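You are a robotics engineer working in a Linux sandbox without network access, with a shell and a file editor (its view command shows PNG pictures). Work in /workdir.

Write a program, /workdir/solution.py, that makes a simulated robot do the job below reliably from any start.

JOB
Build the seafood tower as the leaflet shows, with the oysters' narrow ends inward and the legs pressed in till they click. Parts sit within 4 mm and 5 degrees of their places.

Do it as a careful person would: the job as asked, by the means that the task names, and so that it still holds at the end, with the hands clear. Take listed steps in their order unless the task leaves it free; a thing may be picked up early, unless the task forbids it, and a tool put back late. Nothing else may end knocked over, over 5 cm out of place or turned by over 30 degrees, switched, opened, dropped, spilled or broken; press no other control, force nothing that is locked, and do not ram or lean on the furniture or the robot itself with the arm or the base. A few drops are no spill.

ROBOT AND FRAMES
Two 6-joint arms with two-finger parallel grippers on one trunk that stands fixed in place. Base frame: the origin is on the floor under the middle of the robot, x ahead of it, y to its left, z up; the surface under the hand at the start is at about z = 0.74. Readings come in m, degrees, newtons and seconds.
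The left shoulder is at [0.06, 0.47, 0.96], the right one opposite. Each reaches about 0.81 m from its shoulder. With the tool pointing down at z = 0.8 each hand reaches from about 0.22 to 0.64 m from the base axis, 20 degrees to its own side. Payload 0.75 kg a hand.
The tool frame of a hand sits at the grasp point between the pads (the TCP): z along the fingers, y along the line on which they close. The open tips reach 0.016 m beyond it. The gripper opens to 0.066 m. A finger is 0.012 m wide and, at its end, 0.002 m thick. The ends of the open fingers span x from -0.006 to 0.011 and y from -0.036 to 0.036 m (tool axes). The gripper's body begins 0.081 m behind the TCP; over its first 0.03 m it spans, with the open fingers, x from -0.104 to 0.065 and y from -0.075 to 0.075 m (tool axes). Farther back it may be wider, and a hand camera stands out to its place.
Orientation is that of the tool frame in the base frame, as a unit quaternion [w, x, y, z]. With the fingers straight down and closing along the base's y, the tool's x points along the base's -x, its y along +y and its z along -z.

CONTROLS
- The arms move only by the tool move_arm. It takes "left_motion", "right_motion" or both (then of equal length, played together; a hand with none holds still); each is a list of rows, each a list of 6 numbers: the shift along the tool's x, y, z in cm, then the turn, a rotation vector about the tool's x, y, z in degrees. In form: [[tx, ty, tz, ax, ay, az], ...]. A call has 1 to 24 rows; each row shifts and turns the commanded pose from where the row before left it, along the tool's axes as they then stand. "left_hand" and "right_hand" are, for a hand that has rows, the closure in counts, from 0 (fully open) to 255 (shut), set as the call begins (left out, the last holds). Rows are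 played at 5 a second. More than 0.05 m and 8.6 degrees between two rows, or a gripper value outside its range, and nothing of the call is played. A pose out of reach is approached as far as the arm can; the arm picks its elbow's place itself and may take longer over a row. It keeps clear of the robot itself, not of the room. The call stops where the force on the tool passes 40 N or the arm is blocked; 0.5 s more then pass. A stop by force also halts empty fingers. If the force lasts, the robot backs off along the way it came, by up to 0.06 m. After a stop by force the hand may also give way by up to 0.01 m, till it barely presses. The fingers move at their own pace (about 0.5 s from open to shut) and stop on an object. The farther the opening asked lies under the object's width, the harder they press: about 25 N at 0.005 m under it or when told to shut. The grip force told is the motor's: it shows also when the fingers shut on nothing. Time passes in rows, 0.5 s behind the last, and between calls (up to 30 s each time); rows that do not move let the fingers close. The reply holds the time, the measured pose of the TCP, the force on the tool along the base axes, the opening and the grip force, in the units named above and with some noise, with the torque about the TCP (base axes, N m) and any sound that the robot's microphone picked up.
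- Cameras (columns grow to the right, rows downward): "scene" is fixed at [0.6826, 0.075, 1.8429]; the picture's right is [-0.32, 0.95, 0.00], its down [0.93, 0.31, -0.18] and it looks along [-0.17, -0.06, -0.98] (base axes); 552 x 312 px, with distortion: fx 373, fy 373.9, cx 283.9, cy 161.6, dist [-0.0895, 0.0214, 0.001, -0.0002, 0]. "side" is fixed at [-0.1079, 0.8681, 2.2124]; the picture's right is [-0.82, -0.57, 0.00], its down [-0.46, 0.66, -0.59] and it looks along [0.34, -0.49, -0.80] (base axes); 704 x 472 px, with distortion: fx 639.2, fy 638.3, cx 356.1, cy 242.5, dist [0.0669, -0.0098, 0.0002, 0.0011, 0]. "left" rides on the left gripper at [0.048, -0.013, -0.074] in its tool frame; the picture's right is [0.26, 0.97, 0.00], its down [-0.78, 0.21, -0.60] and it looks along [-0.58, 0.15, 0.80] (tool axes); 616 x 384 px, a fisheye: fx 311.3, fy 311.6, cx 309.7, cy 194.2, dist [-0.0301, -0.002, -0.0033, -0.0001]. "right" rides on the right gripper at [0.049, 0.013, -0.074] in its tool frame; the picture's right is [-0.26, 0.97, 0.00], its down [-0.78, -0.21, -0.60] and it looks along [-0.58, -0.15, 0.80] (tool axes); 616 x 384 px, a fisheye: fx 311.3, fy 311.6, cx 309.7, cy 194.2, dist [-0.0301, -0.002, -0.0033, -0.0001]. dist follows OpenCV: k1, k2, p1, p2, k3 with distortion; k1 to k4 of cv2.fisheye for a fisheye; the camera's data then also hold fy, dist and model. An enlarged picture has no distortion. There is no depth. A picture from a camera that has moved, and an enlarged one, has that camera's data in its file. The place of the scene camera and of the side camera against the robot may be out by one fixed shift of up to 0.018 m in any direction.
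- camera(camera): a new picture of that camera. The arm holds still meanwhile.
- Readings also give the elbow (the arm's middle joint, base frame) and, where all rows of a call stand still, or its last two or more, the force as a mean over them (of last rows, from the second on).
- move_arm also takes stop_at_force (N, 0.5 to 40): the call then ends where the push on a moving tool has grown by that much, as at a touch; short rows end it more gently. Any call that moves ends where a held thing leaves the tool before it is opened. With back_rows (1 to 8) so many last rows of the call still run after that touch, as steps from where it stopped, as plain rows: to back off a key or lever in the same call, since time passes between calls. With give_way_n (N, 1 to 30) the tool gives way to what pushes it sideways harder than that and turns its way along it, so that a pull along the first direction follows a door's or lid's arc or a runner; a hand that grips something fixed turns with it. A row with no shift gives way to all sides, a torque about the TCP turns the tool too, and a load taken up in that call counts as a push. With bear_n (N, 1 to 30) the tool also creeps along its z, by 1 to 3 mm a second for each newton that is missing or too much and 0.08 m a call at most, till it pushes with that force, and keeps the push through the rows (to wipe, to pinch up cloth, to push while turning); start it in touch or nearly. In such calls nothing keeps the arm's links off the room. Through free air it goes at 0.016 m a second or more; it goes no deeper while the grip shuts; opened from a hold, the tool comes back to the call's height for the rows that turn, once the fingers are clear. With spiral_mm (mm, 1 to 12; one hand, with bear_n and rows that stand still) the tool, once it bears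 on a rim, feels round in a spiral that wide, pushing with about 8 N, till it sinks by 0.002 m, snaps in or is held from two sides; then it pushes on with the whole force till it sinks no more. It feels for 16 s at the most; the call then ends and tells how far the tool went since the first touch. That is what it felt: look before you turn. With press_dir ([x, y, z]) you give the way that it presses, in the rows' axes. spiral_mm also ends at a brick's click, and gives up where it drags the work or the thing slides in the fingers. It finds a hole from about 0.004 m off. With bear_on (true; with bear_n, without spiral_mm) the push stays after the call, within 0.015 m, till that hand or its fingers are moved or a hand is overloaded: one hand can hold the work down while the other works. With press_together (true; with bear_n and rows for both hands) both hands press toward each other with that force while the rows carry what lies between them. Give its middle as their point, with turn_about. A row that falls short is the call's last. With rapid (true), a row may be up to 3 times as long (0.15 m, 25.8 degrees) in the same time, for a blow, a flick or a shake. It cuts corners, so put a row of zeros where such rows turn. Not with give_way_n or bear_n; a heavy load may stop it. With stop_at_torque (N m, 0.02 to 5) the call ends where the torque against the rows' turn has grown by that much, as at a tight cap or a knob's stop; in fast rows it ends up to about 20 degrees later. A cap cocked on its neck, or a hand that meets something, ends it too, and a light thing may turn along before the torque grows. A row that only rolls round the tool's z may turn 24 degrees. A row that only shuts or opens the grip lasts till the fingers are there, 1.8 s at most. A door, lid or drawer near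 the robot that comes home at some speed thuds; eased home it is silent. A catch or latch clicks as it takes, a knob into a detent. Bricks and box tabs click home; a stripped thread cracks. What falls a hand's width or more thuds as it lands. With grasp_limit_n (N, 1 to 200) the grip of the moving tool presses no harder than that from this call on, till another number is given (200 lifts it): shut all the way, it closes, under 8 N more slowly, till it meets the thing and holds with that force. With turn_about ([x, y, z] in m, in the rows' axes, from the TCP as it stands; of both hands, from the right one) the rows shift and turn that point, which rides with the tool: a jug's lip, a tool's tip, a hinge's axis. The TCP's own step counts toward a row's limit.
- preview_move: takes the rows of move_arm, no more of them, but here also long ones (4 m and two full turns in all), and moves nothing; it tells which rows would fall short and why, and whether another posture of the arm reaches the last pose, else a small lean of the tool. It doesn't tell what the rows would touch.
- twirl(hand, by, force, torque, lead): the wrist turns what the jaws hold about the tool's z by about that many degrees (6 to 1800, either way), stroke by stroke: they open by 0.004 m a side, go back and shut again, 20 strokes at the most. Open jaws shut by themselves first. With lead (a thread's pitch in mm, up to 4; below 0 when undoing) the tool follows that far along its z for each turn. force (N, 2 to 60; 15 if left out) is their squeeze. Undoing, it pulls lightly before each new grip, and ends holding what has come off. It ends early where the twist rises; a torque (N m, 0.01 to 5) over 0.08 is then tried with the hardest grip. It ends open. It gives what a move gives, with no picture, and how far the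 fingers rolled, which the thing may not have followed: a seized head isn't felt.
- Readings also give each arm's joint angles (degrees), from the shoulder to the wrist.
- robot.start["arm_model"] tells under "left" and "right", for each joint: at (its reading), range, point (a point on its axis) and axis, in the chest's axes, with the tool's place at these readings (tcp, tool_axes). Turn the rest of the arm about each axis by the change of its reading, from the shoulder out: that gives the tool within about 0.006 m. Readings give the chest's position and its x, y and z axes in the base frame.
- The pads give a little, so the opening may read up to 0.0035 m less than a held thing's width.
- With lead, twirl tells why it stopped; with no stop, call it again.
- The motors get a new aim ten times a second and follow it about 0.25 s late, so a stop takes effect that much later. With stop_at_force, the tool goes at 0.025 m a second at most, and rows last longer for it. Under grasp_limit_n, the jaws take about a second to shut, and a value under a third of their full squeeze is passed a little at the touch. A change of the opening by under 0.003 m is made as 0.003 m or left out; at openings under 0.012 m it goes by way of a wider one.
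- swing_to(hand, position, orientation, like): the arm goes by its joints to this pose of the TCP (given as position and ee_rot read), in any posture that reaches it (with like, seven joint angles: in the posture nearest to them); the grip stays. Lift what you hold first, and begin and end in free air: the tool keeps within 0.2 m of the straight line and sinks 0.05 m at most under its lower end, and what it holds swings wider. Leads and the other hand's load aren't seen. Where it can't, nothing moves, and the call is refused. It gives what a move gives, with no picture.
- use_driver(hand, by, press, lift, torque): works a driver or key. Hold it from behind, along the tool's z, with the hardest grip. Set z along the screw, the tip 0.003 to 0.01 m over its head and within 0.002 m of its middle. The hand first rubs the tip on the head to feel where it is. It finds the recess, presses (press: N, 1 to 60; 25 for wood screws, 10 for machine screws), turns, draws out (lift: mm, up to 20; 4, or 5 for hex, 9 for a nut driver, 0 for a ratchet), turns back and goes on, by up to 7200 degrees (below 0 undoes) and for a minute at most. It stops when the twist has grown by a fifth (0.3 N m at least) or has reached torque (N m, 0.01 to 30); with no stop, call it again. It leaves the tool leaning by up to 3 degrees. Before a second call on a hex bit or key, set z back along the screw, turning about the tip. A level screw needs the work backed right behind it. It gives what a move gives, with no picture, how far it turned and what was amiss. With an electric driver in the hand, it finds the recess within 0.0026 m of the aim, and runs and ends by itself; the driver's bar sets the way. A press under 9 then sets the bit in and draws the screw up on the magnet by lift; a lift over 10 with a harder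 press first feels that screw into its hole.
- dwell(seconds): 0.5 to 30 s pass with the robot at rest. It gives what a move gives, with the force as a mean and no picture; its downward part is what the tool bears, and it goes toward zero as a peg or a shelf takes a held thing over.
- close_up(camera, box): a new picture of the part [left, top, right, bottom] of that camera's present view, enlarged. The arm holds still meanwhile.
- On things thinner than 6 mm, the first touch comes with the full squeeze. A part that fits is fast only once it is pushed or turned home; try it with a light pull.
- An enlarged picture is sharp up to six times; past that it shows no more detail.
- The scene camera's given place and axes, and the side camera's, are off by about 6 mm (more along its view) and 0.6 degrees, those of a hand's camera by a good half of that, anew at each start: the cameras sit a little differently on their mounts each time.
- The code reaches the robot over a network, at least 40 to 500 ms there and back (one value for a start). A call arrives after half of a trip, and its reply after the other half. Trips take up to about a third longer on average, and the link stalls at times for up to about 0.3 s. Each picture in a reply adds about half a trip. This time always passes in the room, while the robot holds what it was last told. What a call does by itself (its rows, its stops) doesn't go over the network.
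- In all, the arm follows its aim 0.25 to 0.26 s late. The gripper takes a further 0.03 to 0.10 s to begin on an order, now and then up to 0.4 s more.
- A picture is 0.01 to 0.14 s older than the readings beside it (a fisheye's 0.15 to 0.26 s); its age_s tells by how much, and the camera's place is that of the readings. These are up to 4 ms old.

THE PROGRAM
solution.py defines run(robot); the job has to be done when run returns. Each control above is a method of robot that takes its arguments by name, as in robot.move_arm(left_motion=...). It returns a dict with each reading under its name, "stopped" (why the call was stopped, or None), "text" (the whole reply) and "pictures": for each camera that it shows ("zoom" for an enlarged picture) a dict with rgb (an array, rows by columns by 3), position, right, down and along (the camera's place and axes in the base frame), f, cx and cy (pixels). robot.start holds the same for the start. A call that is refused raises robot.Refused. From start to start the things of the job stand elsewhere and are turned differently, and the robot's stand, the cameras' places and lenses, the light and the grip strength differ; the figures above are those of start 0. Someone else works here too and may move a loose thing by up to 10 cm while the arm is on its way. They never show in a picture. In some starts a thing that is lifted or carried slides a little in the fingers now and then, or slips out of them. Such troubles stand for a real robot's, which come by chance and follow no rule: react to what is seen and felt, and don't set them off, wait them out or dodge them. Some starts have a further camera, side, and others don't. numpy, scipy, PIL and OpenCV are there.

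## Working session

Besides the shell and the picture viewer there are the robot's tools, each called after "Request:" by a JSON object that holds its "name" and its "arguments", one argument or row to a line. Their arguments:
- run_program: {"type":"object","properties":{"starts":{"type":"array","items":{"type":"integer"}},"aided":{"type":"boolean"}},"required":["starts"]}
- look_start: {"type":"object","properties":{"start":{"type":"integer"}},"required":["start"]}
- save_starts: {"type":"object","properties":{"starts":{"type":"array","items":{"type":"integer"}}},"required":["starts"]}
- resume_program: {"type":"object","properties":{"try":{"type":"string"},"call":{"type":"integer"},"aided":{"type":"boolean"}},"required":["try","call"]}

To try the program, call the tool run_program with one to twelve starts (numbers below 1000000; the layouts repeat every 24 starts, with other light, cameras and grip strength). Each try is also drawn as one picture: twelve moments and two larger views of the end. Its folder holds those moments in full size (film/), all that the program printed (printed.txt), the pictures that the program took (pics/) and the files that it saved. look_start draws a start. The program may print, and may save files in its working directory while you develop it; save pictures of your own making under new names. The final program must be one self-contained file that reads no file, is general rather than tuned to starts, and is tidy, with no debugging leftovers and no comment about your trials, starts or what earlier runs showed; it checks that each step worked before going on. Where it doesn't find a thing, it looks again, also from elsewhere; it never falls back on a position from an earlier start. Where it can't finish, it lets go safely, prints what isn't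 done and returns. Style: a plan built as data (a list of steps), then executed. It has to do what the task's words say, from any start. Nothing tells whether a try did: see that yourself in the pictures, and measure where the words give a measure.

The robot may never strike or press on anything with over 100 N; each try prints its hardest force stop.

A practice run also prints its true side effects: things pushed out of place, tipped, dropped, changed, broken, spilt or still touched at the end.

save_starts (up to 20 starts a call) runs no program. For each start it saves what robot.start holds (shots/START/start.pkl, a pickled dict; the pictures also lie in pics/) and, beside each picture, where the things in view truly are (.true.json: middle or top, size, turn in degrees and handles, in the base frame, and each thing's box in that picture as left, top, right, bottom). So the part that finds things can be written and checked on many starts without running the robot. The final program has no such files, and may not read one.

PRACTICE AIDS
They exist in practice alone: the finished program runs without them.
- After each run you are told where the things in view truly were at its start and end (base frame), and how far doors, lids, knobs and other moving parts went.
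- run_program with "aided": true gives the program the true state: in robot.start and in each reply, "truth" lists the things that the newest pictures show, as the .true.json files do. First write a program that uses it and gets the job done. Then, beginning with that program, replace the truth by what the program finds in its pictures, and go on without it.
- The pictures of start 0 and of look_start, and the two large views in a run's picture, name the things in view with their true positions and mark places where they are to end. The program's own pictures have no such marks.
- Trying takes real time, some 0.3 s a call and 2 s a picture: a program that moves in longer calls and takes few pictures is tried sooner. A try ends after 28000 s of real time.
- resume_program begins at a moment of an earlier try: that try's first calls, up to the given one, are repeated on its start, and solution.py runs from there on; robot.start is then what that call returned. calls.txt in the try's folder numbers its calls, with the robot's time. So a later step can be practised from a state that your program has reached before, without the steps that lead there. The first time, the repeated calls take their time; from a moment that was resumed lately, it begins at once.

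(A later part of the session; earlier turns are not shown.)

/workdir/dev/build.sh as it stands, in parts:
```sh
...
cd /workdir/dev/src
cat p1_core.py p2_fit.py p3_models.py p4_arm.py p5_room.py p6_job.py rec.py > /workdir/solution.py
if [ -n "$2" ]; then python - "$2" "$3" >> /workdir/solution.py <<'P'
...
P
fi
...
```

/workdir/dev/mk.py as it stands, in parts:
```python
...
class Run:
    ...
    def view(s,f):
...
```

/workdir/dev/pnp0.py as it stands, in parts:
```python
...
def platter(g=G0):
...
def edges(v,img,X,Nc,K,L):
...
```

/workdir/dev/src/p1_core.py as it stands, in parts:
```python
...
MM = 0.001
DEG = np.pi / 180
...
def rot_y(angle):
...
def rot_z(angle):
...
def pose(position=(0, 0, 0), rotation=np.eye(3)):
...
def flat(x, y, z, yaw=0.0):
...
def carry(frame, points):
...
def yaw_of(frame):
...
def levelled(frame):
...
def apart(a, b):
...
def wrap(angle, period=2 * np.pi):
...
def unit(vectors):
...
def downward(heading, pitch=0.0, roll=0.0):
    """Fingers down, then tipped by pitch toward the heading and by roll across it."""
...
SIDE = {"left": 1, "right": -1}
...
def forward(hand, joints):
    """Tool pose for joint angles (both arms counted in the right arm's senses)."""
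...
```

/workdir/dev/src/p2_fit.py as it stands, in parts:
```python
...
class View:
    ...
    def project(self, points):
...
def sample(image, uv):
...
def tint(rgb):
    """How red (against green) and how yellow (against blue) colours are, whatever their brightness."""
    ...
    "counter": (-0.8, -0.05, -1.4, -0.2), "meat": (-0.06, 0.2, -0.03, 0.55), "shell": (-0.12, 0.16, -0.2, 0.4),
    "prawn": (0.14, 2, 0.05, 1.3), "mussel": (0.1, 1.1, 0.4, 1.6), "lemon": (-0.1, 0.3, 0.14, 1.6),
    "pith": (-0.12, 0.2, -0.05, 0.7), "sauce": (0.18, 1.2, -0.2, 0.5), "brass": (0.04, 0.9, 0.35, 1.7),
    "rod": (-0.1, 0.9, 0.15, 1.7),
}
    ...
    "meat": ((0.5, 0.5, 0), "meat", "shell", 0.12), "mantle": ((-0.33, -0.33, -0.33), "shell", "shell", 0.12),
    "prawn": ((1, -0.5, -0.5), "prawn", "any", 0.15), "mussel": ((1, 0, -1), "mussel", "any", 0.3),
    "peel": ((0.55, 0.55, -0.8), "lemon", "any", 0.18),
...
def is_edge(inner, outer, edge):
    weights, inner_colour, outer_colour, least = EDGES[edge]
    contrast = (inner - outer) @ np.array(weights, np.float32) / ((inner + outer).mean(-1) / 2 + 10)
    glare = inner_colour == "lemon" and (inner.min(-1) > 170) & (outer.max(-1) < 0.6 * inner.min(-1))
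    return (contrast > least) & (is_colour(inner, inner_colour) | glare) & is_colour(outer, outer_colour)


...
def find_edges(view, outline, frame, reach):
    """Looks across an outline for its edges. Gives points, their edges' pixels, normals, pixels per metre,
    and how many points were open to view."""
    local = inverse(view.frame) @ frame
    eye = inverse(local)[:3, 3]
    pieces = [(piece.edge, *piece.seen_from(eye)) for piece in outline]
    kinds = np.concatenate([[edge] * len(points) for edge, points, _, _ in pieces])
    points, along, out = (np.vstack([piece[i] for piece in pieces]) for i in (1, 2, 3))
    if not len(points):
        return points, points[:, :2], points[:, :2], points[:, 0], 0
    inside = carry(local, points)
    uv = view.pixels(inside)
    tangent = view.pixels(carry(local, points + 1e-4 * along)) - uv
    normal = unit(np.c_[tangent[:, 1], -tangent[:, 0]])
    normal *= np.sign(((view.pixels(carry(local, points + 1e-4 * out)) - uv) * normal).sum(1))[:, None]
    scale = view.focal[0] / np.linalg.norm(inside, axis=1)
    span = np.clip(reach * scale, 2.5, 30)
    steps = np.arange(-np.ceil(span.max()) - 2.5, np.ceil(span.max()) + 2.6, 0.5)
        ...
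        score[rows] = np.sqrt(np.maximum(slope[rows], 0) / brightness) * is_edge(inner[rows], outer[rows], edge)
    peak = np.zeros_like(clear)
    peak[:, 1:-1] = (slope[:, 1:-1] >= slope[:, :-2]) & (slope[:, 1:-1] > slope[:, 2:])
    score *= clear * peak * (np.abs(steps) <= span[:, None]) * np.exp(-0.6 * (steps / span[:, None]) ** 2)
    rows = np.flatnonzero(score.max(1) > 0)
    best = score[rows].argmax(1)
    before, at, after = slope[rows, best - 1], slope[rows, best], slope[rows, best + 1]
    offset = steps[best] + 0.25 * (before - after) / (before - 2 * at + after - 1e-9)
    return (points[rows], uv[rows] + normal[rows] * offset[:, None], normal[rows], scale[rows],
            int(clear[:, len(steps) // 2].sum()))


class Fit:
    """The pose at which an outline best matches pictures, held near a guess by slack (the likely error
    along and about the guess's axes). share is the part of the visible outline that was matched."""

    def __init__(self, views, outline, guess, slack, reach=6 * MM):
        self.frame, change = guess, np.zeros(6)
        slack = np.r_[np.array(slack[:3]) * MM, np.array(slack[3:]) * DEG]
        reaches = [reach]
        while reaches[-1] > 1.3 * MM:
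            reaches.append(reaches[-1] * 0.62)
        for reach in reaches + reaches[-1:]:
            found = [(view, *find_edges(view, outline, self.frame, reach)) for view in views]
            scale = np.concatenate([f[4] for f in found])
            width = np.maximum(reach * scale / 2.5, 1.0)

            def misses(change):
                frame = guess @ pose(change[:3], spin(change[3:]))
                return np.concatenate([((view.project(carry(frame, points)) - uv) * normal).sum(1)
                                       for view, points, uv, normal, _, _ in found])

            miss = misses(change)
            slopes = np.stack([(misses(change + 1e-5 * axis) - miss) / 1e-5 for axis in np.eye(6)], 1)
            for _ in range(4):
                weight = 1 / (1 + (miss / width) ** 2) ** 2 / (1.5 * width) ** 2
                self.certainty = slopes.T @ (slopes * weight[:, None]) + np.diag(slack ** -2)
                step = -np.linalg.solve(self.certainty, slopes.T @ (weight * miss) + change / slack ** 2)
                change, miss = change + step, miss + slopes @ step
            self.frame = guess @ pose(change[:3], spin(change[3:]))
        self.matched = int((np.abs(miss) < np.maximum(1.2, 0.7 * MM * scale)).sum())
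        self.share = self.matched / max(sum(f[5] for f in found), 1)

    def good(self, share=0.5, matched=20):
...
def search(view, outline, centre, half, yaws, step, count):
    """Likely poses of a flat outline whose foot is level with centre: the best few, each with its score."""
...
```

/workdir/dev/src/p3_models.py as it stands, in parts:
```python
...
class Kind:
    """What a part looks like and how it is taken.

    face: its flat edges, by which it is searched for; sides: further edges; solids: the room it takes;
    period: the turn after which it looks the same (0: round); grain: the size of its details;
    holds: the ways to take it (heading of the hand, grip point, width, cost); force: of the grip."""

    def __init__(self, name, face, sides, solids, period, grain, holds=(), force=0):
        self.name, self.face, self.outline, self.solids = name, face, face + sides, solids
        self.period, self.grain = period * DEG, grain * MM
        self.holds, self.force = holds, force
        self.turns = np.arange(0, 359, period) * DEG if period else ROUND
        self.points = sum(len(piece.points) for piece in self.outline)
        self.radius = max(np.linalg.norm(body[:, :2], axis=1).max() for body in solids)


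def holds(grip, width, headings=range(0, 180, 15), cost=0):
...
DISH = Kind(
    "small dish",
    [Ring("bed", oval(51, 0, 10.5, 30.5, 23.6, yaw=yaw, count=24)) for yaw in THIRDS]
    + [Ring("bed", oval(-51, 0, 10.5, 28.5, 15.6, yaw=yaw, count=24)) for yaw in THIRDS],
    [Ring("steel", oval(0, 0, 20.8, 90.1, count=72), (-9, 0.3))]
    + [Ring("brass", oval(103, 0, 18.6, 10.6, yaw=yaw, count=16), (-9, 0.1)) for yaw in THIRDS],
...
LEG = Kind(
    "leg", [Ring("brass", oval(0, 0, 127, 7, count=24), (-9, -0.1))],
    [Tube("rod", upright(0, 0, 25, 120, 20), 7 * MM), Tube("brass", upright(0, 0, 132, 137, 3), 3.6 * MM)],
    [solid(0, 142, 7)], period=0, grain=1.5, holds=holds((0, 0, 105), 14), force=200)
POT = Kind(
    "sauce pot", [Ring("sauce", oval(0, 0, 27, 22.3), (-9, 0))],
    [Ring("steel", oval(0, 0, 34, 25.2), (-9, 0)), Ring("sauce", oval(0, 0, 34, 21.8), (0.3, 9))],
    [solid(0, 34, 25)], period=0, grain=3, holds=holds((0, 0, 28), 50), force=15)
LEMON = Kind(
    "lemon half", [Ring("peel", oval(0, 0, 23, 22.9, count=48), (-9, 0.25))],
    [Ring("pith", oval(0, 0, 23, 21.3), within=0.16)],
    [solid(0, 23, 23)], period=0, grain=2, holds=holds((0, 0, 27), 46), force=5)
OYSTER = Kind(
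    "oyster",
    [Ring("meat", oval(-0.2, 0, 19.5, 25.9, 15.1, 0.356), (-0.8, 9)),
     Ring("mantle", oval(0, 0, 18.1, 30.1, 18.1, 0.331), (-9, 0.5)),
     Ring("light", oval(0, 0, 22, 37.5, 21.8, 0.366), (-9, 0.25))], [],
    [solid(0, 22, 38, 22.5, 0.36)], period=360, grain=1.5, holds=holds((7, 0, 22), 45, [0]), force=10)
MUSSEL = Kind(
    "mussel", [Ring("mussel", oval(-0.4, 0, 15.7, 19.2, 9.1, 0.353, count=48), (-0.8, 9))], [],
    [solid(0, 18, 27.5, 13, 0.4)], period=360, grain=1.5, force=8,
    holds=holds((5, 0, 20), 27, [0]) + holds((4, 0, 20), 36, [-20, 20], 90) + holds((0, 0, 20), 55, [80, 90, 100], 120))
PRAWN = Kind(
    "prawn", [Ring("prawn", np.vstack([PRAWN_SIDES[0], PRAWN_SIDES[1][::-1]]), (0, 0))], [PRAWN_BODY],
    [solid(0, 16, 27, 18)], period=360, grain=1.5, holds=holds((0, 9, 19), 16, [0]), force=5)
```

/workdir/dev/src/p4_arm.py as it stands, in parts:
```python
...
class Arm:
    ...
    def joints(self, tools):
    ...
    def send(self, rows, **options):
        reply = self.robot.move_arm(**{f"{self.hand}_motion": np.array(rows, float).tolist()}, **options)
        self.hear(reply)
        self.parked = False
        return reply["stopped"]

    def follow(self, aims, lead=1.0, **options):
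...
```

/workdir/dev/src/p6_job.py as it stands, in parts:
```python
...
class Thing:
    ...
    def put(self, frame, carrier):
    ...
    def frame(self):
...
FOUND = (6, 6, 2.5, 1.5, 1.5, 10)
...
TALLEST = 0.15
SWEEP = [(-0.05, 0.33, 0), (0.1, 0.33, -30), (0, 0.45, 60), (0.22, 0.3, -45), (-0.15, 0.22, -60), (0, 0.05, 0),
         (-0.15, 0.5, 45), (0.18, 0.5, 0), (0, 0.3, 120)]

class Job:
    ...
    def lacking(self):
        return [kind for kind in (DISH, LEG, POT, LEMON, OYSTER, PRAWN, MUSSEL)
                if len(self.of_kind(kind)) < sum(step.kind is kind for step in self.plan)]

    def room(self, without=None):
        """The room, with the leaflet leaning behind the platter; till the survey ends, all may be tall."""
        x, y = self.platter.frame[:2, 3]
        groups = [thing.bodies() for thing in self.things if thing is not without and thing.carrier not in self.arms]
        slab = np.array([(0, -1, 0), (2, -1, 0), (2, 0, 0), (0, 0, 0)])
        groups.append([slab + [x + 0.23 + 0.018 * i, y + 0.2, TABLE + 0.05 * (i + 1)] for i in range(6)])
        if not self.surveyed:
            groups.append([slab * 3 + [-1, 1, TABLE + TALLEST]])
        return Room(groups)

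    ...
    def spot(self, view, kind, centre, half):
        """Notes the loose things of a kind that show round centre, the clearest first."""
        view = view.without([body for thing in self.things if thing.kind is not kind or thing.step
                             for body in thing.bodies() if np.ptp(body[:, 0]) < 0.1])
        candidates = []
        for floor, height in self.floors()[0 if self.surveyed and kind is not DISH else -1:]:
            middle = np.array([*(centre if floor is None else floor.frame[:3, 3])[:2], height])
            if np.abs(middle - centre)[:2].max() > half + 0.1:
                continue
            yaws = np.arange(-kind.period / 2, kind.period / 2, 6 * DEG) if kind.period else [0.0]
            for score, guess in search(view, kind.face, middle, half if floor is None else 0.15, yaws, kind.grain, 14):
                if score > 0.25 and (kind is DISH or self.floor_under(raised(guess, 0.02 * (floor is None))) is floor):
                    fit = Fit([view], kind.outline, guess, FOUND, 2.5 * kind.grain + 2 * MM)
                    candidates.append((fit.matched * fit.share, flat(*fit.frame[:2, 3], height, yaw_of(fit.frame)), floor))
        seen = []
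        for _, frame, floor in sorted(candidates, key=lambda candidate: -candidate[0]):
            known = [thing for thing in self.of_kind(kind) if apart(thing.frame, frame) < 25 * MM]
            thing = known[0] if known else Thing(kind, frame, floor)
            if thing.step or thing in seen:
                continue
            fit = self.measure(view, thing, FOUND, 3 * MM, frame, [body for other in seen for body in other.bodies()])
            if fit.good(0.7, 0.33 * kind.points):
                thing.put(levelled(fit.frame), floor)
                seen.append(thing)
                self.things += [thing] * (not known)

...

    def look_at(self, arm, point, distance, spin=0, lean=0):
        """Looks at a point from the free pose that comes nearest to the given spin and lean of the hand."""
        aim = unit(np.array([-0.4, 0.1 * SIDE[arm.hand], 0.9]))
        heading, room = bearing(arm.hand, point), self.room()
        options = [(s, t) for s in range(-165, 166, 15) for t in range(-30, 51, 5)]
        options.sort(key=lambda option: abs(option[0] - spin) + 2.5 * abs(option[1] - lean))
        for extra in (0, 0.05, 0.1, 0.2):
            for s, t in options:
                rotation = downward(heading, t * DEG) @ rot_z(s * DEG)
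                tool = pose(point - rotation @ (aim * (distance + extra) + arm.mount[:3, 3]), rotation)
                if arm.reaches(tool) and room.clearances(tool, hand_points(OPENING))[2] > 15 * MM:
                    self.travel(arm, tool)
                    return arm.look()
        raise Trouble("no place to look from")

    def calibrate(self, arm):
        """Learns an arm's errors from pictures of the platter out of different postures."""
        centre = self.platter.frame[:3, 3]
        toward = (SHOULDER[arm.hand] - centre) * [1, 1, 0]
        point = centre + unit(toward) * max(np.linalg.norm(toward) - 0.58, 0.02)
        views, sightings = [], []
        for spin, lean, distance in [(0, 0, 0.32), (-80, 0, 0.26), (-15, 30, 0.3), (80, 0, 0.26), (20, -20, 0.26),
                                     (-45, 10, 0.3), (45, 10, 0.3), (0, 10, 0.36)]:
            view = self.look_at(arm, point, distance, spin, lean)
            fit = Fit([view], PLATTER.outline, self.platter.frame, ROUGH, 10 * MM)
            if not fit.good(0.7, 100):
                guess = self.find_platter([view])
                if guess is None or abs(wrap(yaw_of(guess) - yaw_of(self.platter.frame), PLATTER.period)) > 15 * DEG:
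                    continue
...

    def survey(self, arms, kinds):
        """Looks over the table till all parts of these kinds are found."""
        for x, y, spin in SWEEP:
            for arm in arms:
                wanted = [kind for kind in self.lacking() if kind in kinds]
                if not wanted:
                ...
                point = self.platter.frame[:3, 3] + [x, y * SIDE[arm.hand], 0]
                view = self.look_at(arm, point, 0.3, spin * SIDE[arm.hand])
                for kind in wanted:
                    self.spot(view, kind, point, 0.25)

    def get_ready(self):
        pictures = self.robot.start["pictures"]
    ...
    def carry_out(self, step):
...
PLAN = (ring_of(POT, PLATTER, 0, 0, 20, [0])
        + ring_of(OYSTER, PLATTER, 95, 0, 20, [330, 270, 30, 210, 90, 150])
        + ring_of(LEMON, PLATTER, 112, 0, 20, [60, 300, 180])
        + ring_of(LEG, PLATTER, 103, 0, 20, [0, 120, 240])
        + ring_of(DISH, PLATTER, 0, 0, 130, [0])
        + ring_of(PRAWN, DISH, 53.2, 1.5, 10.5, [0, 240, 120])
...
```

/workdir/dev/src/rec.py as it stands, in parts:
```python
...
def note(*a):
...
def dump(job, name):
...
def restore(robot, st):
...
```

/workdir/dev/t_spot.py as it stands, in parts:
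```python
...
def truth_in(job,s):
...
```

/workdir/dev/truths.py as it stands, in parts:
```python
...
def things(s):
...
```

View /workdir/viz/lem.png

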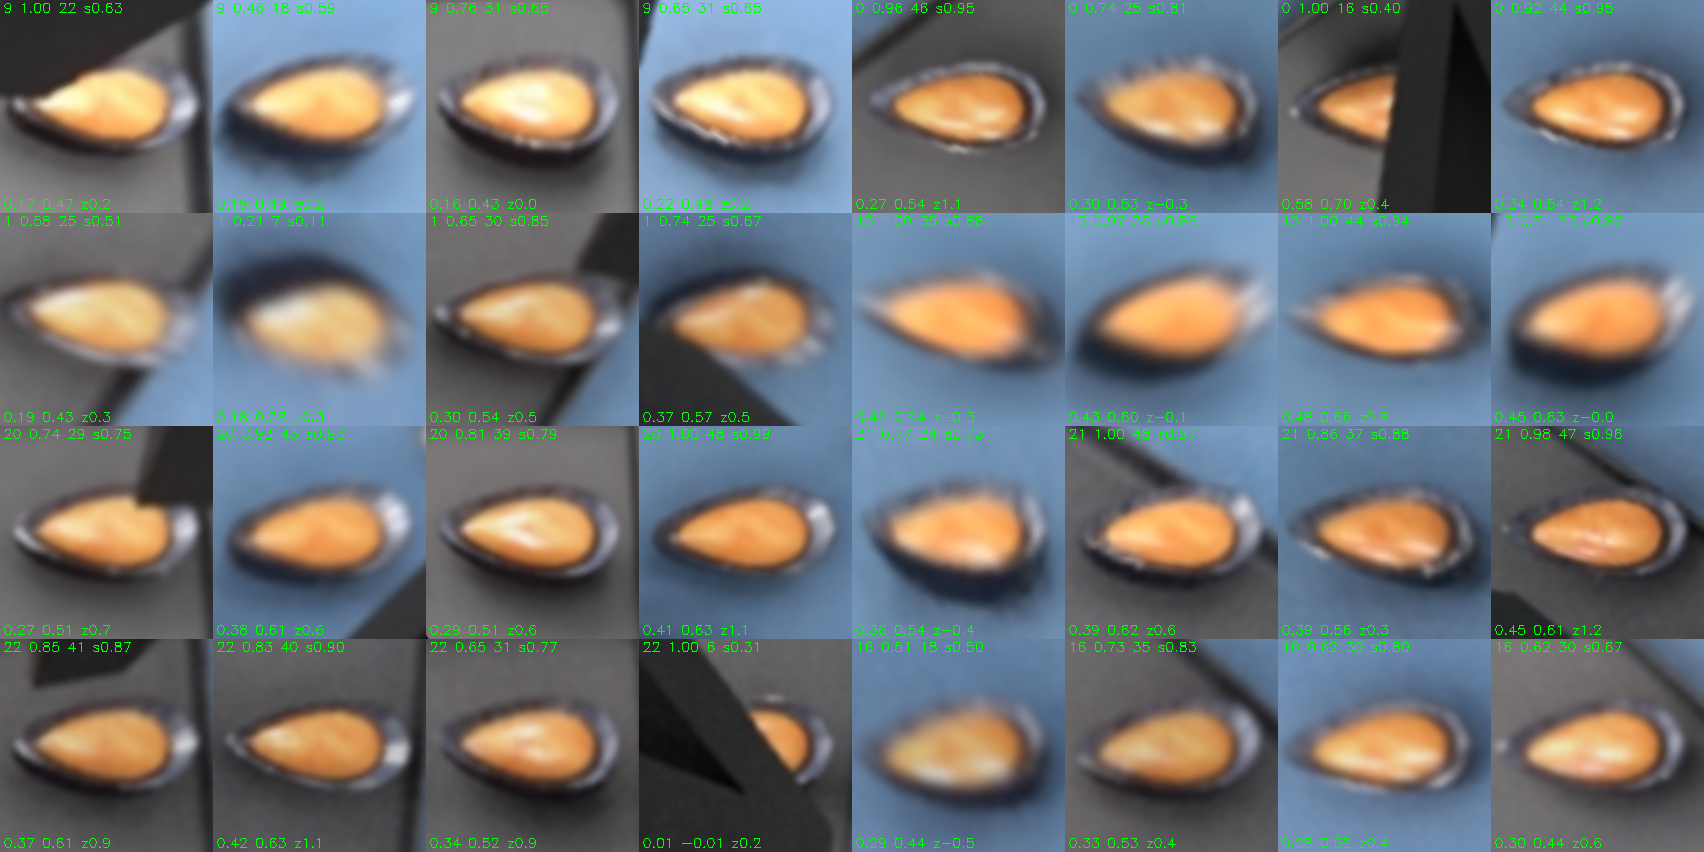

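```bash
cd /workdir/dev/src; python - <<'E'
s=open('p2_fit.py').read()
s=s.replace('''"mussel": (0.1, 1.1, 0.4, 1.6),''','''"mussel": (0.02, 1.1, 0.14, 1.2),''')
s=s.replace('''"mussel": ((1, 0, -1), "mussel", "any", 0.3),''','''"mussel": ((1, 0.2, -0.8), "mussel", "dull", 0.3),''')
s=s.replace('''    "rod": (-0.1, 0.9, 0.15, 1.7),''','''    "rod": (-0.1, 0.9, 0.15, 1.7), "dull": (-9, 0.3, -9, 0.35),''')
s=s.replace('''    glare = inner_colour == "lemon" and''','''    glare = inner_colour in ("lemon", "mussel") and''')
open('p2_fit.py','w').write(s)
E
cd ..; cat > t_cand.py <<'E'
from t_spot import *
rows={}
for s in (9,0,1,13,20,21,22,16):
    r=Run(f'011_start{s}'); job=restore(None,[o for n,k,o in r.log if n=='state'][0]); tr,M=truth_in(job,s)
    for vi,f in enumerate([f for f in r.fits if 'point' in f]):
      v=r.view(f)
      for kind in (MUSSEL,LEMON,POT,PRAWN,OYSTER,LEG):
        yaws = np.arange(-kind.period / 2, kind.period / 2, 6 * DEG) if kind.period else [0.0]
        for sc,g in search(v,kind.face,np.r_[f['point'][:2],.742],.25,yaws,kind.grain,10):
            if sc<.25: continue
            fit=Fit([v],kind.outline,g,FOUND,2.5*kind.grain+2*MM); fit=Fit([v],kind.outline,flat(*fit.frame[:2,3],.742,yaw_of(fit.frame)),FOUND,3*MM)
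            if not fit.good(.6,.25*kind.points): continue
            c=[F for k,F in tr if k is kind and apart(F,fit.frame)<.015]; pc=kind.face[0]
            col=np.median(sample(v.image,v.project(carry(fit.frame,pc.points-3.5*MM*pc.out))[None])[0],0); t=tint(col)
            vis=(sample(v.clear,v.project(carry(fit.frame,pc.points))[None])>.9).mean()
            d=v.frame[:3,3]-fit.frame[:3,3]
            rows.setdefault(kind.name,[]).append((s,vi,bool(c),*((fit.frame[:2,3]-job.platter.frame[:2,3])/MM),fit.share,fit.matched/kind.points,vis,np.linalg.norm(d),np.degrees(np.arccos(unit(d)[2])),*t,col.mean(),wrap(yaw_of(fit.frame)-yaw_of(c[0]))/DEG if c else 0))
pickle.dump(rows,open('/tmp/cand.pkl','wb'))
for k,R in rows.items():
    R=np.array(R); T=R[R[:,2]>0]; print(k,'true',len(T),'share,matched,vis,dist,angle,red,yel,bright,dyaw')
    if len(T): print(np.percentile(T[:,5:],[0,10,50,90,100],axis=0))
    F=R[R[:,2]==0]
    if k in('mussel','prawn'): F=F[~((F[:,4]>200)&(F[:,4]<330)&(F[:,5]>.8))]
    print(np.delete(F,[2,13],1)[:22] if k!='leg' else np.delete(F,[2,13],1)[(F[:,4]>-415)|(F[:,4]<-470)])
E
OMP_NUM_THREADS=1 python t_cand.py
```

```text
mussel true 45 share,matched,vis,dist,angle,red,yel,bright,dyaw
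[[  0.7    0.35   0.38   0.27  17.99   0.18   0.36 122.32  -3.02]
 [  0.95   0.58   1.     0.29  23.91   0.21   0.44 155.44  -1.37]
 [  1.     0.83   1.     0.34  38.91   0.34   0.56 170.96   0.2 ]
 [  1.     1.     1.     0.44  51.33   0.43   0.61 188.86   3.5 ]
 [  1.     1.     1.     0.46  54.13   0.55   0.7  205.37 176.69]]
[[   9.      0.     89.62  257.4     0.72    0.6     1.      0.39   46.32    0.21    0.25  203.58]
 [   9.      0.     73.63  336.04    0.78    0.67    1.      0.37   42.34    0.29    0.3   189.83]
 [   9.      0.     53.88  336.25    0.65    0.54    1.      0.35   40.02    0.34    0.33  187.84]
 [   9.      0.     73.98  258.48    0.77    0.62    1.      0.38   44.82    0.26    0.28  197.56]
 [   9.      0.    158.49  261.2     0.64    0.48    1.      0.44   52.01    0.2     0.35  194.49]
 [   9.      1.     72.82  333.95    0.62    0.62    1.      0.28   20.99    0.37    0.35  190.15]
 [   9.      2.     78.91  335.33    0.67    0.6     1.      0.38   44.34    0.31    0.32  193.35]
 [   9.      2.     92.5   259.52    0.71    0.56    1.      0.43   51.14    0.34    0.35  185.7 ]
 [   9.      2.     42.77  420.05    0.62    0.62    1.      0.32   32.83    0.42    0.41  175.18]
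 [   9.      2.     61.44  341.5     0.65    0.5     1.      0.37   42.73    0.47    0.44  169.45]
 [   9.      3.     90.4   257.34    0.6     0.25    0.48    0.27    9.84    0.      0.      0.  ]
 [   9.      5.     51.99 -459.88    0.71    0.35    0.54    0.34   37.74    0.09    0.6    39.57]
 [   9.      7.      8.78 -540.11    0.66    0.52    1.      0.44   53.79    0.29    0.79   82.57]
 [   0.      0.     87.64  246.59    0.76    0.52    1.      0.39   46.03    0.41    0.6   154.22]
 [   0.      0.     26.01  326.6     0.73    0.67    1.      0.34   36.63    0.38    0.38  173.71]
 [   0.      0.      4.55  249.39    0.67    0.58    1.      0.34   37.1     0.35    0.35  175.3 ]
 [   0.      0.     -0.28  406.24    1.      0.33    0.38    0.33   33.98    0.11    0.04   58.64]
 [   0.      1.     16.65  413.53    0.62    0.62    1.      0.3    27.9     0.23    0.25  194.94]
 [   0.      2.     28.07  330.39    0.63    0.56    1.      0.36   42.03    0.38    0.39  173.54]
 [   0.      2.     26.98  416.22    0.62    0.62    1.      0.32   31.96    0.4     0.4   174.23]
 [   0.      2.     23.92  253.71    0.63    0.5     1.      0.41   49.22    0.39    0.38  156.79]
 [   0.      3.     27.75  248.73    0.71    0.42    0.58    0.29   21.84    0.42    0.39  138.56]]
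lemon half true 28 share,matched,vis,dist,angle,red,yel,bright,dyaw
[[   0.71    0.28    0.48    0.26    4.2    -0.02    0.      0.   -123.7 ]
 [   0.94    0.35    0.85    0.27    8.26   -0.02    0.05  175.1    89.81]
 [   1.      0.49    1.      0.28   17.04    0.05    0.22  222.15   90.8 ]
 [   1.      0.6     1.      0.32   32.28    0.06    0.26  245.16   96.15]
 [   1.      0.6     1.      0.4    47.62    0.07    0.28  250.47   97.3 ]]
[[  9.     0.    20.34 232.13   0.77   0.29   1.     0.36  41.1    0.02   0.07 232.31]
 [  9.     0.     2.52 316.34   0.72   0.29   1.     0.33  33.9    0.03   0.06 235.3 ]
 [ 13.     0.   -58.65 323.22   0.75   0.34   1.     0.3   24.09   0.06   0.12 246.39]
 [ 13.     0.   -59.72 409.4    0.62   0.29   1.     0.29  22.35   0.07   0.11 249.69]
 [ 13.     0.   -57.21 243.19   0.74   0.25   1.     0.32  32.61   0.07   0.11 251.23]
 [ 13.     0.    33.4  328.52   0.77   0.3    1.     0.34  37.2    0.07   0.16 236.  ]
 [ 13.     0.    34.57 242.89   0.8    0.3    1.     0.36  41.75   0.07   0.12 246.8 ]
 [ 13.     2.    31.68 408.64   0.68   0.26   1.     0.32  33.24   0.05   0.12 229.89]
 [ 21.     0.     8.48 232.18   0.87   0.33   1.     0.35  38.83   0.05   0.12 219.37]
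 [ 21.     0.    11.41 317.73   0.68   0.26   1.     0.33  34.53   0.06   0.14 221.95]
 [ 21.     2.     7.94 235.16   0.71   0.25   1.     0.42  50.12   0.04   0.13 200.47]
 [ 22.     0.   -39.7  398.54   0.64   0.26   0.98   0.31  26.52   0.02   0.09 212.41]
 [ 22.     0.   -38.37 232.79   0.65   0.25   1.     0.33  34.15   0.04   0.14 206.37]]
prawn true 46 share,matched,vis,dist,angle,red,yel,bright,dyaw
[[  0.62   0.33   0.71   0.26   9.7    0.28   0.29 143.74 -10.75]
 [  0.77   0.47   0.82   0.27  16.41   0.33   0.32 152.6   -3.  ]
 [  0.92   0.6    1.     0.31  32.64   0.41   0.38 178.39  -0.7 ]
 [  0.98   0.65   1.     0.37  43.44   0.52   0.44 194.37   1.24]
 [  0.98   0.65   1.     0.39  46.37   0.54   0.45 204.62   4.55]]
[[   9.      0.     85.94  247.48    0.65    0.43    1.      0.39   46.48    0.24    0.28  200.76]
 [  13.      2.    101.2   243.66    0.77    0.51    1.      0.45   52.79    0.39    0.36  185.35]
 [  13.      6.    108.9  -345.38    0.6     0.4     1.      0.38   45.05    0.36    0.84   79.89]
 [  20.      2.     12.28  248.61    0.71    0.47    1.      0.42   49.66    0.35    0.33  187.2 ]
 [  16.      0.     32.31  232.18    0.73    0.49    1.      0.37   42.25    0.31    0.3   185.8 ]
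 [  16.      2.     29.95  230.48    0.75    0.5     1.      0.43   51.14    0.38    0.35  166.06]]
oyster true 92 share,matched,vis,dist,angle,red,yel,bright,dyaw
[[  0.6    0.25   0.34   0.27   5.26  -0.01   0.     0.   -17.54]
 [  0.75   0.39   0.6    0.28  11.02   0.01   0.1  182.53  -0.96]
 [  0.84   0.65   1.     0.3   27.72   0.05   0.15 207.56   0.19]
 [  0.9    0.84   1.     0.37  42.52   0.07   0.17 233.59   1.35]
 [  0.98   0.93   1.     0.44  51.77   0.08   0.19 248.98  42.64]]
[]
sauce pot true 18 share,matched,vis,dist,angle,red,yel,bright,dyaw
[[  0.7    0.29   0.59   0.28  16.83   0.19   0.06  54.94  89.8 ]
 [  0.79   0.33   0.95   0.28  20.34   0.22   0.09  78.18  89.8 ]
 [  0.97   0.43   1.     0.3   25.     0.36   0.16  87.94  92.58]
 [  1.     0.46   1.     0.34  38.77   0.42   0.17 129.63  96.14]
 [  1.     0.48   1.     0.36  39.74   0.44   0.18 138.85  97.3 ]]
[]
leg true 0 share,matched,vis,dist,angle,red,yel,bright,dyaw
[[  21.      5.     26.78 -283.52    0.68    0.28    1.      0.27    8.23    0.32    0.82   98.28]]
```

```bash
cd /workdir/dev/src; python - <<'E'
s=open('p2_fit.py').read()
s=s.replace('''    """Looks across an outline for its edges. Gives points, their edges' pixels, normals, pixels per metre,
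    and how many points were open to view."""''','''    """Looks across an outline for its edges. Gives points, their edges' pixels, normals, pixels per metre,
    and for every point that faces the camera whether it was open to view."""''')
s=s.replace('return points, points[:, :2], points[:, :2], points[:, 0], 0','return points, points[:, :2], points[:, :2], points[:, 0], []')
s=s.replace('''    return (points[rows], uv[rows] + normal[rows] * offset[:, None], normal[rows], scale[rows],
            int(clear[:, len(steps) // 2].sum()))''','''    return points[rows], uv[rows] + normal[rows] * offset[:, None], normal[rows], scale[rows], clear[:, len(steps) // 2]''')
s=s.replace('''        self.share = self.matched / max(sum(f[5] for f in found), 1)
''','''        shown = np.concatenate([f[5] for f in found])
        self.shown, self.share = shown.sum() / max(len(shown), 1), self.matched / max(shown.sum(), 1)
''')
s=s.replace('''share is the part of the visible outline that was matched."""''','''shown is the part of the outline that is open to view, and share
    the part of that which was matched."""''')
open('p2_fit.py','w').write(s)
s=open('p3_models.py').read()
s=s.replace('''    holds: the ways''','''    sure: the share of matched outline that tells it from other things; holds: the ways''')
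s=s.replace("period, grain, holds=(), force=0):","period, grain, sure=0.7, holds=(), force=0):")
s=s.replace("self.holds, self.force = holds, force","self.sure, self.holds, self.force = sure, holds, force")
s=s.replace("period=0, grain=3, holds=holds((0, 0, 28)","period=0, grain=3, sure=0.8, holds=holds((0, 0, 28)")
s=s.replace("period=0, grain=2, holds","period=0, grain=2, sure=0.9, holds")
s=s.replace("period=360, grain=1.5, force=8,","period=360, grain=1.5, sure=0.88, force=8,")
s=s.replace("period=360, grain=1.5, holds=holds((0, 9, 19)","period=360, grain=1.5, sure=0.75, holds=holds((0, 9, 19)")
open('p3_models.py','w').write(s)
s=open('p6_job.py').read()
s=s.replace('''            if fit.good(0.7, 0.33 * kind.points):
                thing.put(levelled(fit.frame), floor)
''','''            steep = unit(view.frame[:3, 3] - frame[:3, 3])[2] > 0.72
            if steep and fit.shown > 0.75 and fit.good(kind.sure - 0.15 * bool(floor)):
                thing.put(levelled(fit.frame), floor)
''')
s=s.replace("for kind in (DISH, LEG, POT, LEMON, OYSTER, PRAWN, MUSSEL)","for kind in (DISH, LEG, POT, OYSTER, LEMON, PRAWN, MUSSEL)")
open('p6_job.py','w').write(s)
E
cd ..;  OMP_NUM_THREADS=1 python t_spot.py 9 0 1 13 20 21 22 16 | cut -c1-900 | sed 's/array//g; s/  */ /g'
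```

```text
== 9 frame error at stand [ 7.2 -5. 0. ]
0 new oy oy oy oy oy pr | 1 new pr pr mu mu | 2 new | 3 new mu | 4 new sm sa le le | 5 new le | 6 new le | 7 new | 
 lacking ['leg', 'oyster', 'lemon half'] 10.0
 oys [ 2. 0. -2. 0.] oys [ 3. 0. -2. 0.] oys [ 4. -1. -2. 1.] oys [ 2. -0. -1. -0.] oys [ 3. -0. -2. 0.] pra [ 3. 0. -1. -0.] pra ('?', ([ 84., 247., 3.])) pra [ 3. 1. -2. 1.] mus ('?', ([148., 259., 4.])) mus [ 1. -3. 3. -1.] mus [ 1. -0. -1. -0.] sma [-0. 0. 1. 0.] sau [ 2. -1. -2. -0.] lem [-0. -1. 2. -0.] lem [-0. -0. 3. -0.] leg ('?', ([ -27., -437., 1.])) leg ('?', ([ 48., -444., 2.]))
== 0 frame error at stand [8.98 8.96 0. ]
0 new oy oy oy pr pr mu | 1 new pr mu mu | 2 new oy | 3 new | 4 new sm sa le le le | 5 new le le | 6 new le | 7 new | 
 lacking ['oyster'] 9.4
 oys [-3. 2. -1. -1.] oys [-2. 2. -2. -1.] oys [-2. 4. -1. -1.] pra ('?', ([ 18., 239., 2.])) pra [-2. 4. -2. -1.] mus [-2. 3. -1. -0.] pra [-1. 4. -1. -1.] mus ('?', ([ 87., 248., 3.])) mus [-6. 2. 2. -1.] oys [-3. 4. -3. -0.] sma [-3. -0. 1. -0.] sau [-2. -1. -2. -0.] lem [-2. -1. 2. 0.] lem [-2. -1. 2. -0.] lem [-2. -0. 0. -0.] leg ('?', ([ -71., -441., 1.])) leg ('?', ([ 3., -450., 2.])) leg ('?', ([ 77., -460., 2.]))
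== 1 frame error at stand [29.61 21.21 0. ]
0 new oy oy oy oy | 1 new oy | 2 new pr | 3 new pr mu | 4 new sm le sa le le | 5 new le le | 6 new | 7 new | 
 lacking ['oyster', 'lemon half', 'prawn', 'mussel'] 17.8
 oys [-1. -1. -0. 1.] oys [ 0. -5. -1. 1.] oys [ 1. -4. -1. 2.] oys [ 0. -2. -0. 0.] oys [-2. -2. -1. 1.] pra [-2. 0. -1. 1.] pra [-1. -2. -1. 1.] mus ('?', ([168., 275., 4.])) sma [0. 0. 1. 0.] leg ('?', ([ 42., -443., 2.])) sau [ 3. -1. -2. -0.] lem [ 1. 0. 3. -0.] lem [ 0. -1. 2. 0.] leg ('?', ([ 118., -452., 1.])) leg ('?', ([ -32., -437., 1.]))
== 13 frame error at stand [-6.48 -6.95 0. ]
0 new oy oy oy oy | 1 new oy pr pr mu | 2 new pr | 3 new mu | 4 new sm le le | 5 new le sa | 6 new le le | 7 new | 
 lacking ['oyster', 'lemon half', 'mussel'] 14.0
 oys [-1. -0. -1. 0.] oys [-1. -0. -1. 0.] oys [-1. 0. -2. 0.] oys [-1. 1. -1. -0.] oys [-2. 0. -0. 1.] pra ('?', ([100., 247., 3.])) pra [ 0. 0. -1. 0.] mus ('?', ([166., 289., 4.])) pra [ 0. -1. -1. -4.] mus [-4. -1. 3. 0.] sma [-6. 0. -0. 0.] lem [-5. -0. 1. 0.] lem [-5. -3. -1. 0.] leg ('?', ([ 146., -431., 2.])) sau [-6. -3. -3. 0.] leg ('?', ([ 81., -427., 3.])) leg ('?', ([ 7., -426., 2.]))
== 20 frame error at stand [3.5 4.84 0. ]
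0 new oy oy oy oy oy pr pr mu | 1 new pr mu | 2 new mu | 3 new | 4 new sm sa le | 5 new le | 6 new le le le | 7 new | 
 lacking ['oyster', 'lemon half'] 10.6
 oys [-3. 3. -2. 1.] oys [-1. 1. -1. 0.] oys [-1. 1. -1. -0.] oys [-1. 2. -2. 0.] oys [-1. 1. -2. 0.] pra ('?', ([ 15., 250., 2.])) pra [-1. 3. -1. -1.] mus ('?', ([ 83., 314., 3.])) pra [-0. 4. -1. -1.] mus [-4. 4. 3. 0.] mus [-3. 3. -1. 1.] sma [-0. -0. 1. 0.] sau [ 2. -1. -2. -0.] lem [ 1. 1. -1. -0.] leg ('?', ([ -70., -427., 1.])) leg ('?', ([ 80., -428., 2.])) leg ('?', ([ 6., -427., 2.])) lem [ 1. 1. -1. -0.]
== 21 frame error at stand [26.22 0.62 0. ]
0 new oy oy oy oy pr | 1 new oy pr pr mu | 2 new | 3 new mu mu | 4 new sm sa le le | 5 new le | 6 new le le | 7 new | 
 lacking ['oyster', 'lemon half'] 13.2
 oys [ 0. 0. -2. -0.] oys [ 1. 0. -2. -0.] oys [ 0. 1. -3. -0.] oys [-0. 1. -1. 0.] pra [ 1. 1. -1. -1.] oys [ 0. 1. -2. -0.] pra ('?', ([ 75., 233., 2.])) pra [ 1. 1. -2. -0.] mus [-0. 1. -1. 0.] mus ('?', ([141., 230., 3.])) mus [-2. -2. 2. -1.] sma [-1. -0. 2. -0.] sau [ 0. -1. -2. -0.] lem [-0. 0. 3. 0.] lem [-0. 0. 2. 0.] leg ('?', ([ -39., -430., 2.])) leg ('?', ([ 36., -437., 3.])) leg ('?', ([ 112., -441., 2.]))
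== 22 frame error at stand [-8.29 4.37 0. ]
0 new oy oy oy oy oy pr pr | 1 new pr mu mu mu | 2 new | 3 new | 4 new sm sa le le le | 5 new le | 6 new le le | 7 new | 
 lacking ['oyster'] 11.0
 oys [-4. 0. -1. 0.] oys [-5. 1. -2. 1.] oys [-6. 1. -2. 1.] oys [-3. -0. -2. 0.] oys [-3. 0. -2. 1.] pra [-3. 3. -1. 1.] pra ('?', ([ 28., 238., 2.])) pra [-4. 4. -1. -1.] mus [-3. 3. -1. 0.] mus [-3. 3. -1. 1.] mus ('?', ([187., 322., 2.])) sma [-1. 0. 1. 0.] sau [ 1. -1. -2. 0.] lem [ 1. -1. 1. -0.] lem [ 0. -1. 1. -0.] lem [ 0. -0. -1. -0.] leg ('?', ([ -57., -431., 2.])) leg ('?', ([ 91., -431., 3.])) leg ('?', ([ 15., -433., 4.]))
== 16 frame error at stand [-8.34 1.41 0. ]
0 new oy oy oy oy pr | 1 new pr pr mu mu | 2 new | 3 new | 4 new sm sa le le le | 5 new le | 6 new le le | 7 new | 
 lacking ['oyster', 'mussel'] 16.0
 oys [-5. -2. -1. 1.] oys [-5. -1. -1. 1.] oys [-7. -1. -1. 0.] oys [-4. -2. -2. -2.] pra [-5. 2. -1. -0.] pra ('?', ([ 31., 236., 3.])) pra [-5. 3. -1. -0.] mus [-4. 4. 0. 1.] mus [-5. 4. 4. 1.] sma [-0. -0. 0. 0.] sau [ 1. -2. -2. 0.] lem [ 1. -2. 2. 0.] lem [ 1. -2. 2. -0.] lem [-0. -1. -1. 0.] leg ('?', ([ -57., -424., 2.])) leg ('?', ([ 91., -429., 2.])) leg ('?', ([ 18., -426., 1.]))
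```

```bash
cd /workdir; grep -h ">>" runs/010_start9/notes.txt | cut -c1-330 | head; python - <<'E'
import sys; sys.path.insert(0,'/workdir/dev')
from truths import things
for s in range(24):
    T=things(s); p=[t for t in T if 'platter' in t['name']][0]['centre']
    print(s,p[:2],'minx',min((t['centre'][0],t['name'][:3],t['centre'][1]) for t in T if t['centre'][1]>0.05),min((t['centre'][0],t['name'][:3],t['centre'][1]) for t in T if t['centre'][1]<-0.15))
E
```

```text
101   >> left hand out of reach, approached as far as the arm can: row 12 (row 12: the arm would meet the robot's body; short by 0.004 m and 1.0 degrees)
104   >> left hand out of reach, approached as far as the arm can: row 1 (row 1: the arm would meet the robot's body; short by 0.008 m and 1.0 degrees)
105   >> left hand out of reach, approached as far as the arm can: row 1 (row 1: the arm would meet the robot's body; short by 0.007 m and 1.0 degrees)
107   >> left hand out of reach, approached as far as the arm can: row 5 (row 5: the arm would meet the robot's body; short by 0.006 m and 1.0 degrees)
110   >> left hand out of reach, approached as far as the arm can: row 1 (row 1: the arm would meet the robot's body; short by 0.007 m and 0.0 degrees)
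111   >> left hand out of reach, approached as far as the arm can: row 1 (row 1: the arm would meet the robot's body; short by 0.011 m and 0.0 degrees)
113   >> left hand out of reach, approached as far as the arm can: row 4 (row 4: the arm would meet the robot's body; short by 0.01 m and 0.0 degrees)
116   >> left hand out of reach, approached as far as the arm can: row 1 (row 1: the arm would meet the robot's body; short by 0.007 m and 0.0 degrees)
117   >> left hand out of reach, approached as far as the arm can: row 1 (row 1: the arm would meet the robot's body; short by 0.013 m and 1.0 degrees)
119   >> left hand out of reach, approached as far as the arm can: row 4 (row 4: the arm would meet the robot's body; short by 0.01 m and 1.0 degrees)
0 [0.528, -0.055] minx (0.367, 'oys', 0.366) (0.376, 'sau', -0.472)
1 [0.386, -0.152] minx (0.291, 'oys', 0.165) (0.292, 'sau', -0.574)
2 [0.429, -0.046] minx (0.327, 'oys', 0.181) (0.326, 'lem', -0.275)
3 [0.38, -0.054] minx (0.284, 'oys', 0.188) (0.285, 'lem', -0.404)
4 [0.434, -0.056] minx (0.321, 'oys', 0.194) (0.324, 'lem', -0.403)
5 [0.428, -0.054] minx (0.327, 'oys', 0.359) (0.323, 'sau', -0.473)
6 [0.43, -0.061] minx (0.308, 'oys', 0.354) (0.335, 'lem', -0.404)
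7 [0.435, -0.043] minx (0.273, 'oys', 0.188) (0.294, 'sau', -0.47)
8 [0.393, -0.053] minx (0.282, 'oys', 0.349) (0.285, 'lem', -0.404)
9 [0.398, -0.05] minx (0.276, 'oys', 0.323) (0.282, 'sau', -0.471)
10 [0.375, -0.048] minx (0.283, 'oys', 0.171) (0.29, 'sau', -0.472)
11 [0.448, -0.15] minx (0.323, 'oys', 0.26) (0.335, 'lem', -0.438)
12 [0.475, -0.041] minx (0.341, 'oys', 0.182) (0.317, 'lem', -0.274)
13 [0.457, -0.107] minx (0.382, 'oys', 0.301) (0.385, 'lem', -0.454)
14 [0.399, -0.059] minx (0.26, 'oys', 0.161) (0.293, 'sau', -0.472)
15 [0.414, -0.061] minx (0.272, 'oys', 0.361) (0.264, 'lem', -0.272)
16 [0.417, -0.059] minx (0.278, 'oys', 0.182) (0.273, 'sau', -0.47)
17 [0.51, -0.043] minx (0.374, 'oys', 0.191) (0.385, 'sau', -0.466)
18 [0.418, -0.155] minx (0.271, 'oys', 0.092) (0.271, 'lem', -0.369)
19 [0.405, -0.049] minx (0.277, 'oys', 0.281) (0.285, 'lem', -0.404)
20 [0.442, -0.155] minx (0.275, 'oys', 0.079) (0.285, 'lem', -0.504)
21 [0.496, -0.051] minx (0.371, 'oys', 0.343) (0.382, 'sau', -0.47)
22 [0.532, -0.101] minx (0.378, 'oys', 0.133) (0.385, 'lem', -0.454)
23 [0.509, -0.053] minx (0.412, 'oys', 0.17) (0.423, 'sau', -0.468)
```

```bash
cd /workdir/dev/src; python - <<'E'
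s=open('p6_job.py').read()
s=s.replace('''SWEEP = [(-0.05, 0.33, 0), (0.1, 0.33, -30), (0, 0.45, 60), (0.22, 0.3, -45), (-0.15, 0.22, -60), (0, 0.05, 0),
         (-0.15, 0.5, 45), (0.18, 0.5, 0), (0, 0.3, 120)]''','''# Points to look at, ahead of the platter and to the hand's side, and the spin of the hand for each.
SWEEP = [(-0.06, 0.32, 0), (0.1, 0.32, 0), (0, 0.42, 70), (0.2, 0.3, -45), (-0.1, 0.24, -60), (0.1, 0.24, -90),
         (0.18, 0.42, 20), (-0.1, 0.42, 30), (0, 0.05, 0), (0, 0.3, 120), (0.05, 0.55, 0)]
STAND_FRONT, STAND_TOP = 0.197, 0.785''')
s=s.replace('''        """The room, with the leaflet leaning behind the platter; till the survey ends, all may be tall."""''','''        """The room, between the robot's stand and the leaning leaflet. Till the survey ends, all may be tall."""''')
s=s.replace('''        if not self.surveyed:
            groups''','''        over_stand = pose((0.25, 0, 0.78), downward(0))
        front = STAND_FRONT + max(0.25 - forward(arm.hand, arm.joints(over_stand))[0, 3] for arm in self.arms)
        groups.append([slab * [-1, 2, 1] + [front, 1, STAND_TOP]])
        if not self.surveyed:
            groups''')
s=s.replace('''    def look_at(self, arm, point, distance, spin=0, lean=0):
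        """Looks at a point from the free pose that comes nearest to the given spin and lean of the hand."""''','''    def look_at(self, arm, point, distance, spin=0, lean=0, tip=20):
        """Looks at a point from the free pose that comes nearest to the given spin and lean of the hand.
        The hand is tipped so that the camera looks more nearly straight down."""''')
s=s.replace("rotation = downward(heading, t * DEG) @ rot_z(s * DEG)","rotation = downward(heading, t * DEG) @ rot_z(s * DEG) @ rot_y(tip * DEG)")
s=s.replace("view = self.look_at(arm, point, distance, spin, lean)","view = self.look_at(arm, point, distance, spin, lean, tip=0)")
s=s.replace("view = self.look_at(arm, point, 0.3, spin * SIDE[arm.hand])","view = self.look_at(arm, point, 0.33, spin * SIDE[arm.hand])")
s=s.replace('''                for kind in wanted:
                    self.spot(view, kind, point, 0.25)
''','''                for kind in wanted:
                    self.spot(view, kind, point, 0.25)
                note("survey", arm.hand, x, y, [kind.name for kind in self.lacking()])  # dev
''')
s=s.replace('''        for x, y, spin in SWEEP:
            for arm in arms:
                wanted''','''        for (x, y, spin), arm in [(stop, arm) for first in range(0, len(SWEEP), 2) for arm in arms for stop in SWEEP[first:first + 2]]:
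            if True:
                wanted''')
open('p6_job.py','w').write(s)
s=open('p4_arm.py').read()
s=s.replace('''        return reply["stopped"]
''','''        return reply["stopped"] or "meet the robot's body" in self.text and "it would meet the robot's body"
''')
open('p4_arm.py','w').write(s)
E
cd ..; python - <<'E'
from mk import *
R=downward(0)@rot_y(20*DEG); print(R@unit(np.array([-0.4,0.1,0.9])))
E
cat > src/x_a.py <<'E'

def main(robot):
    job = Job(robot, PLAN)
    job.get_ready()
    for t in job.things: note('thing', t.kind.name, t.frame[:3, 3] * 1000, yaw_of(t.frame) / DEG)
    dump(job, 'ready')
    for i, step in enumerate(PLAN[:10]):
        job.carry_out(step); dump(job, i)
E
./build.sh x_a
```

```text
[ 0.07  0.1  -0.99]
```

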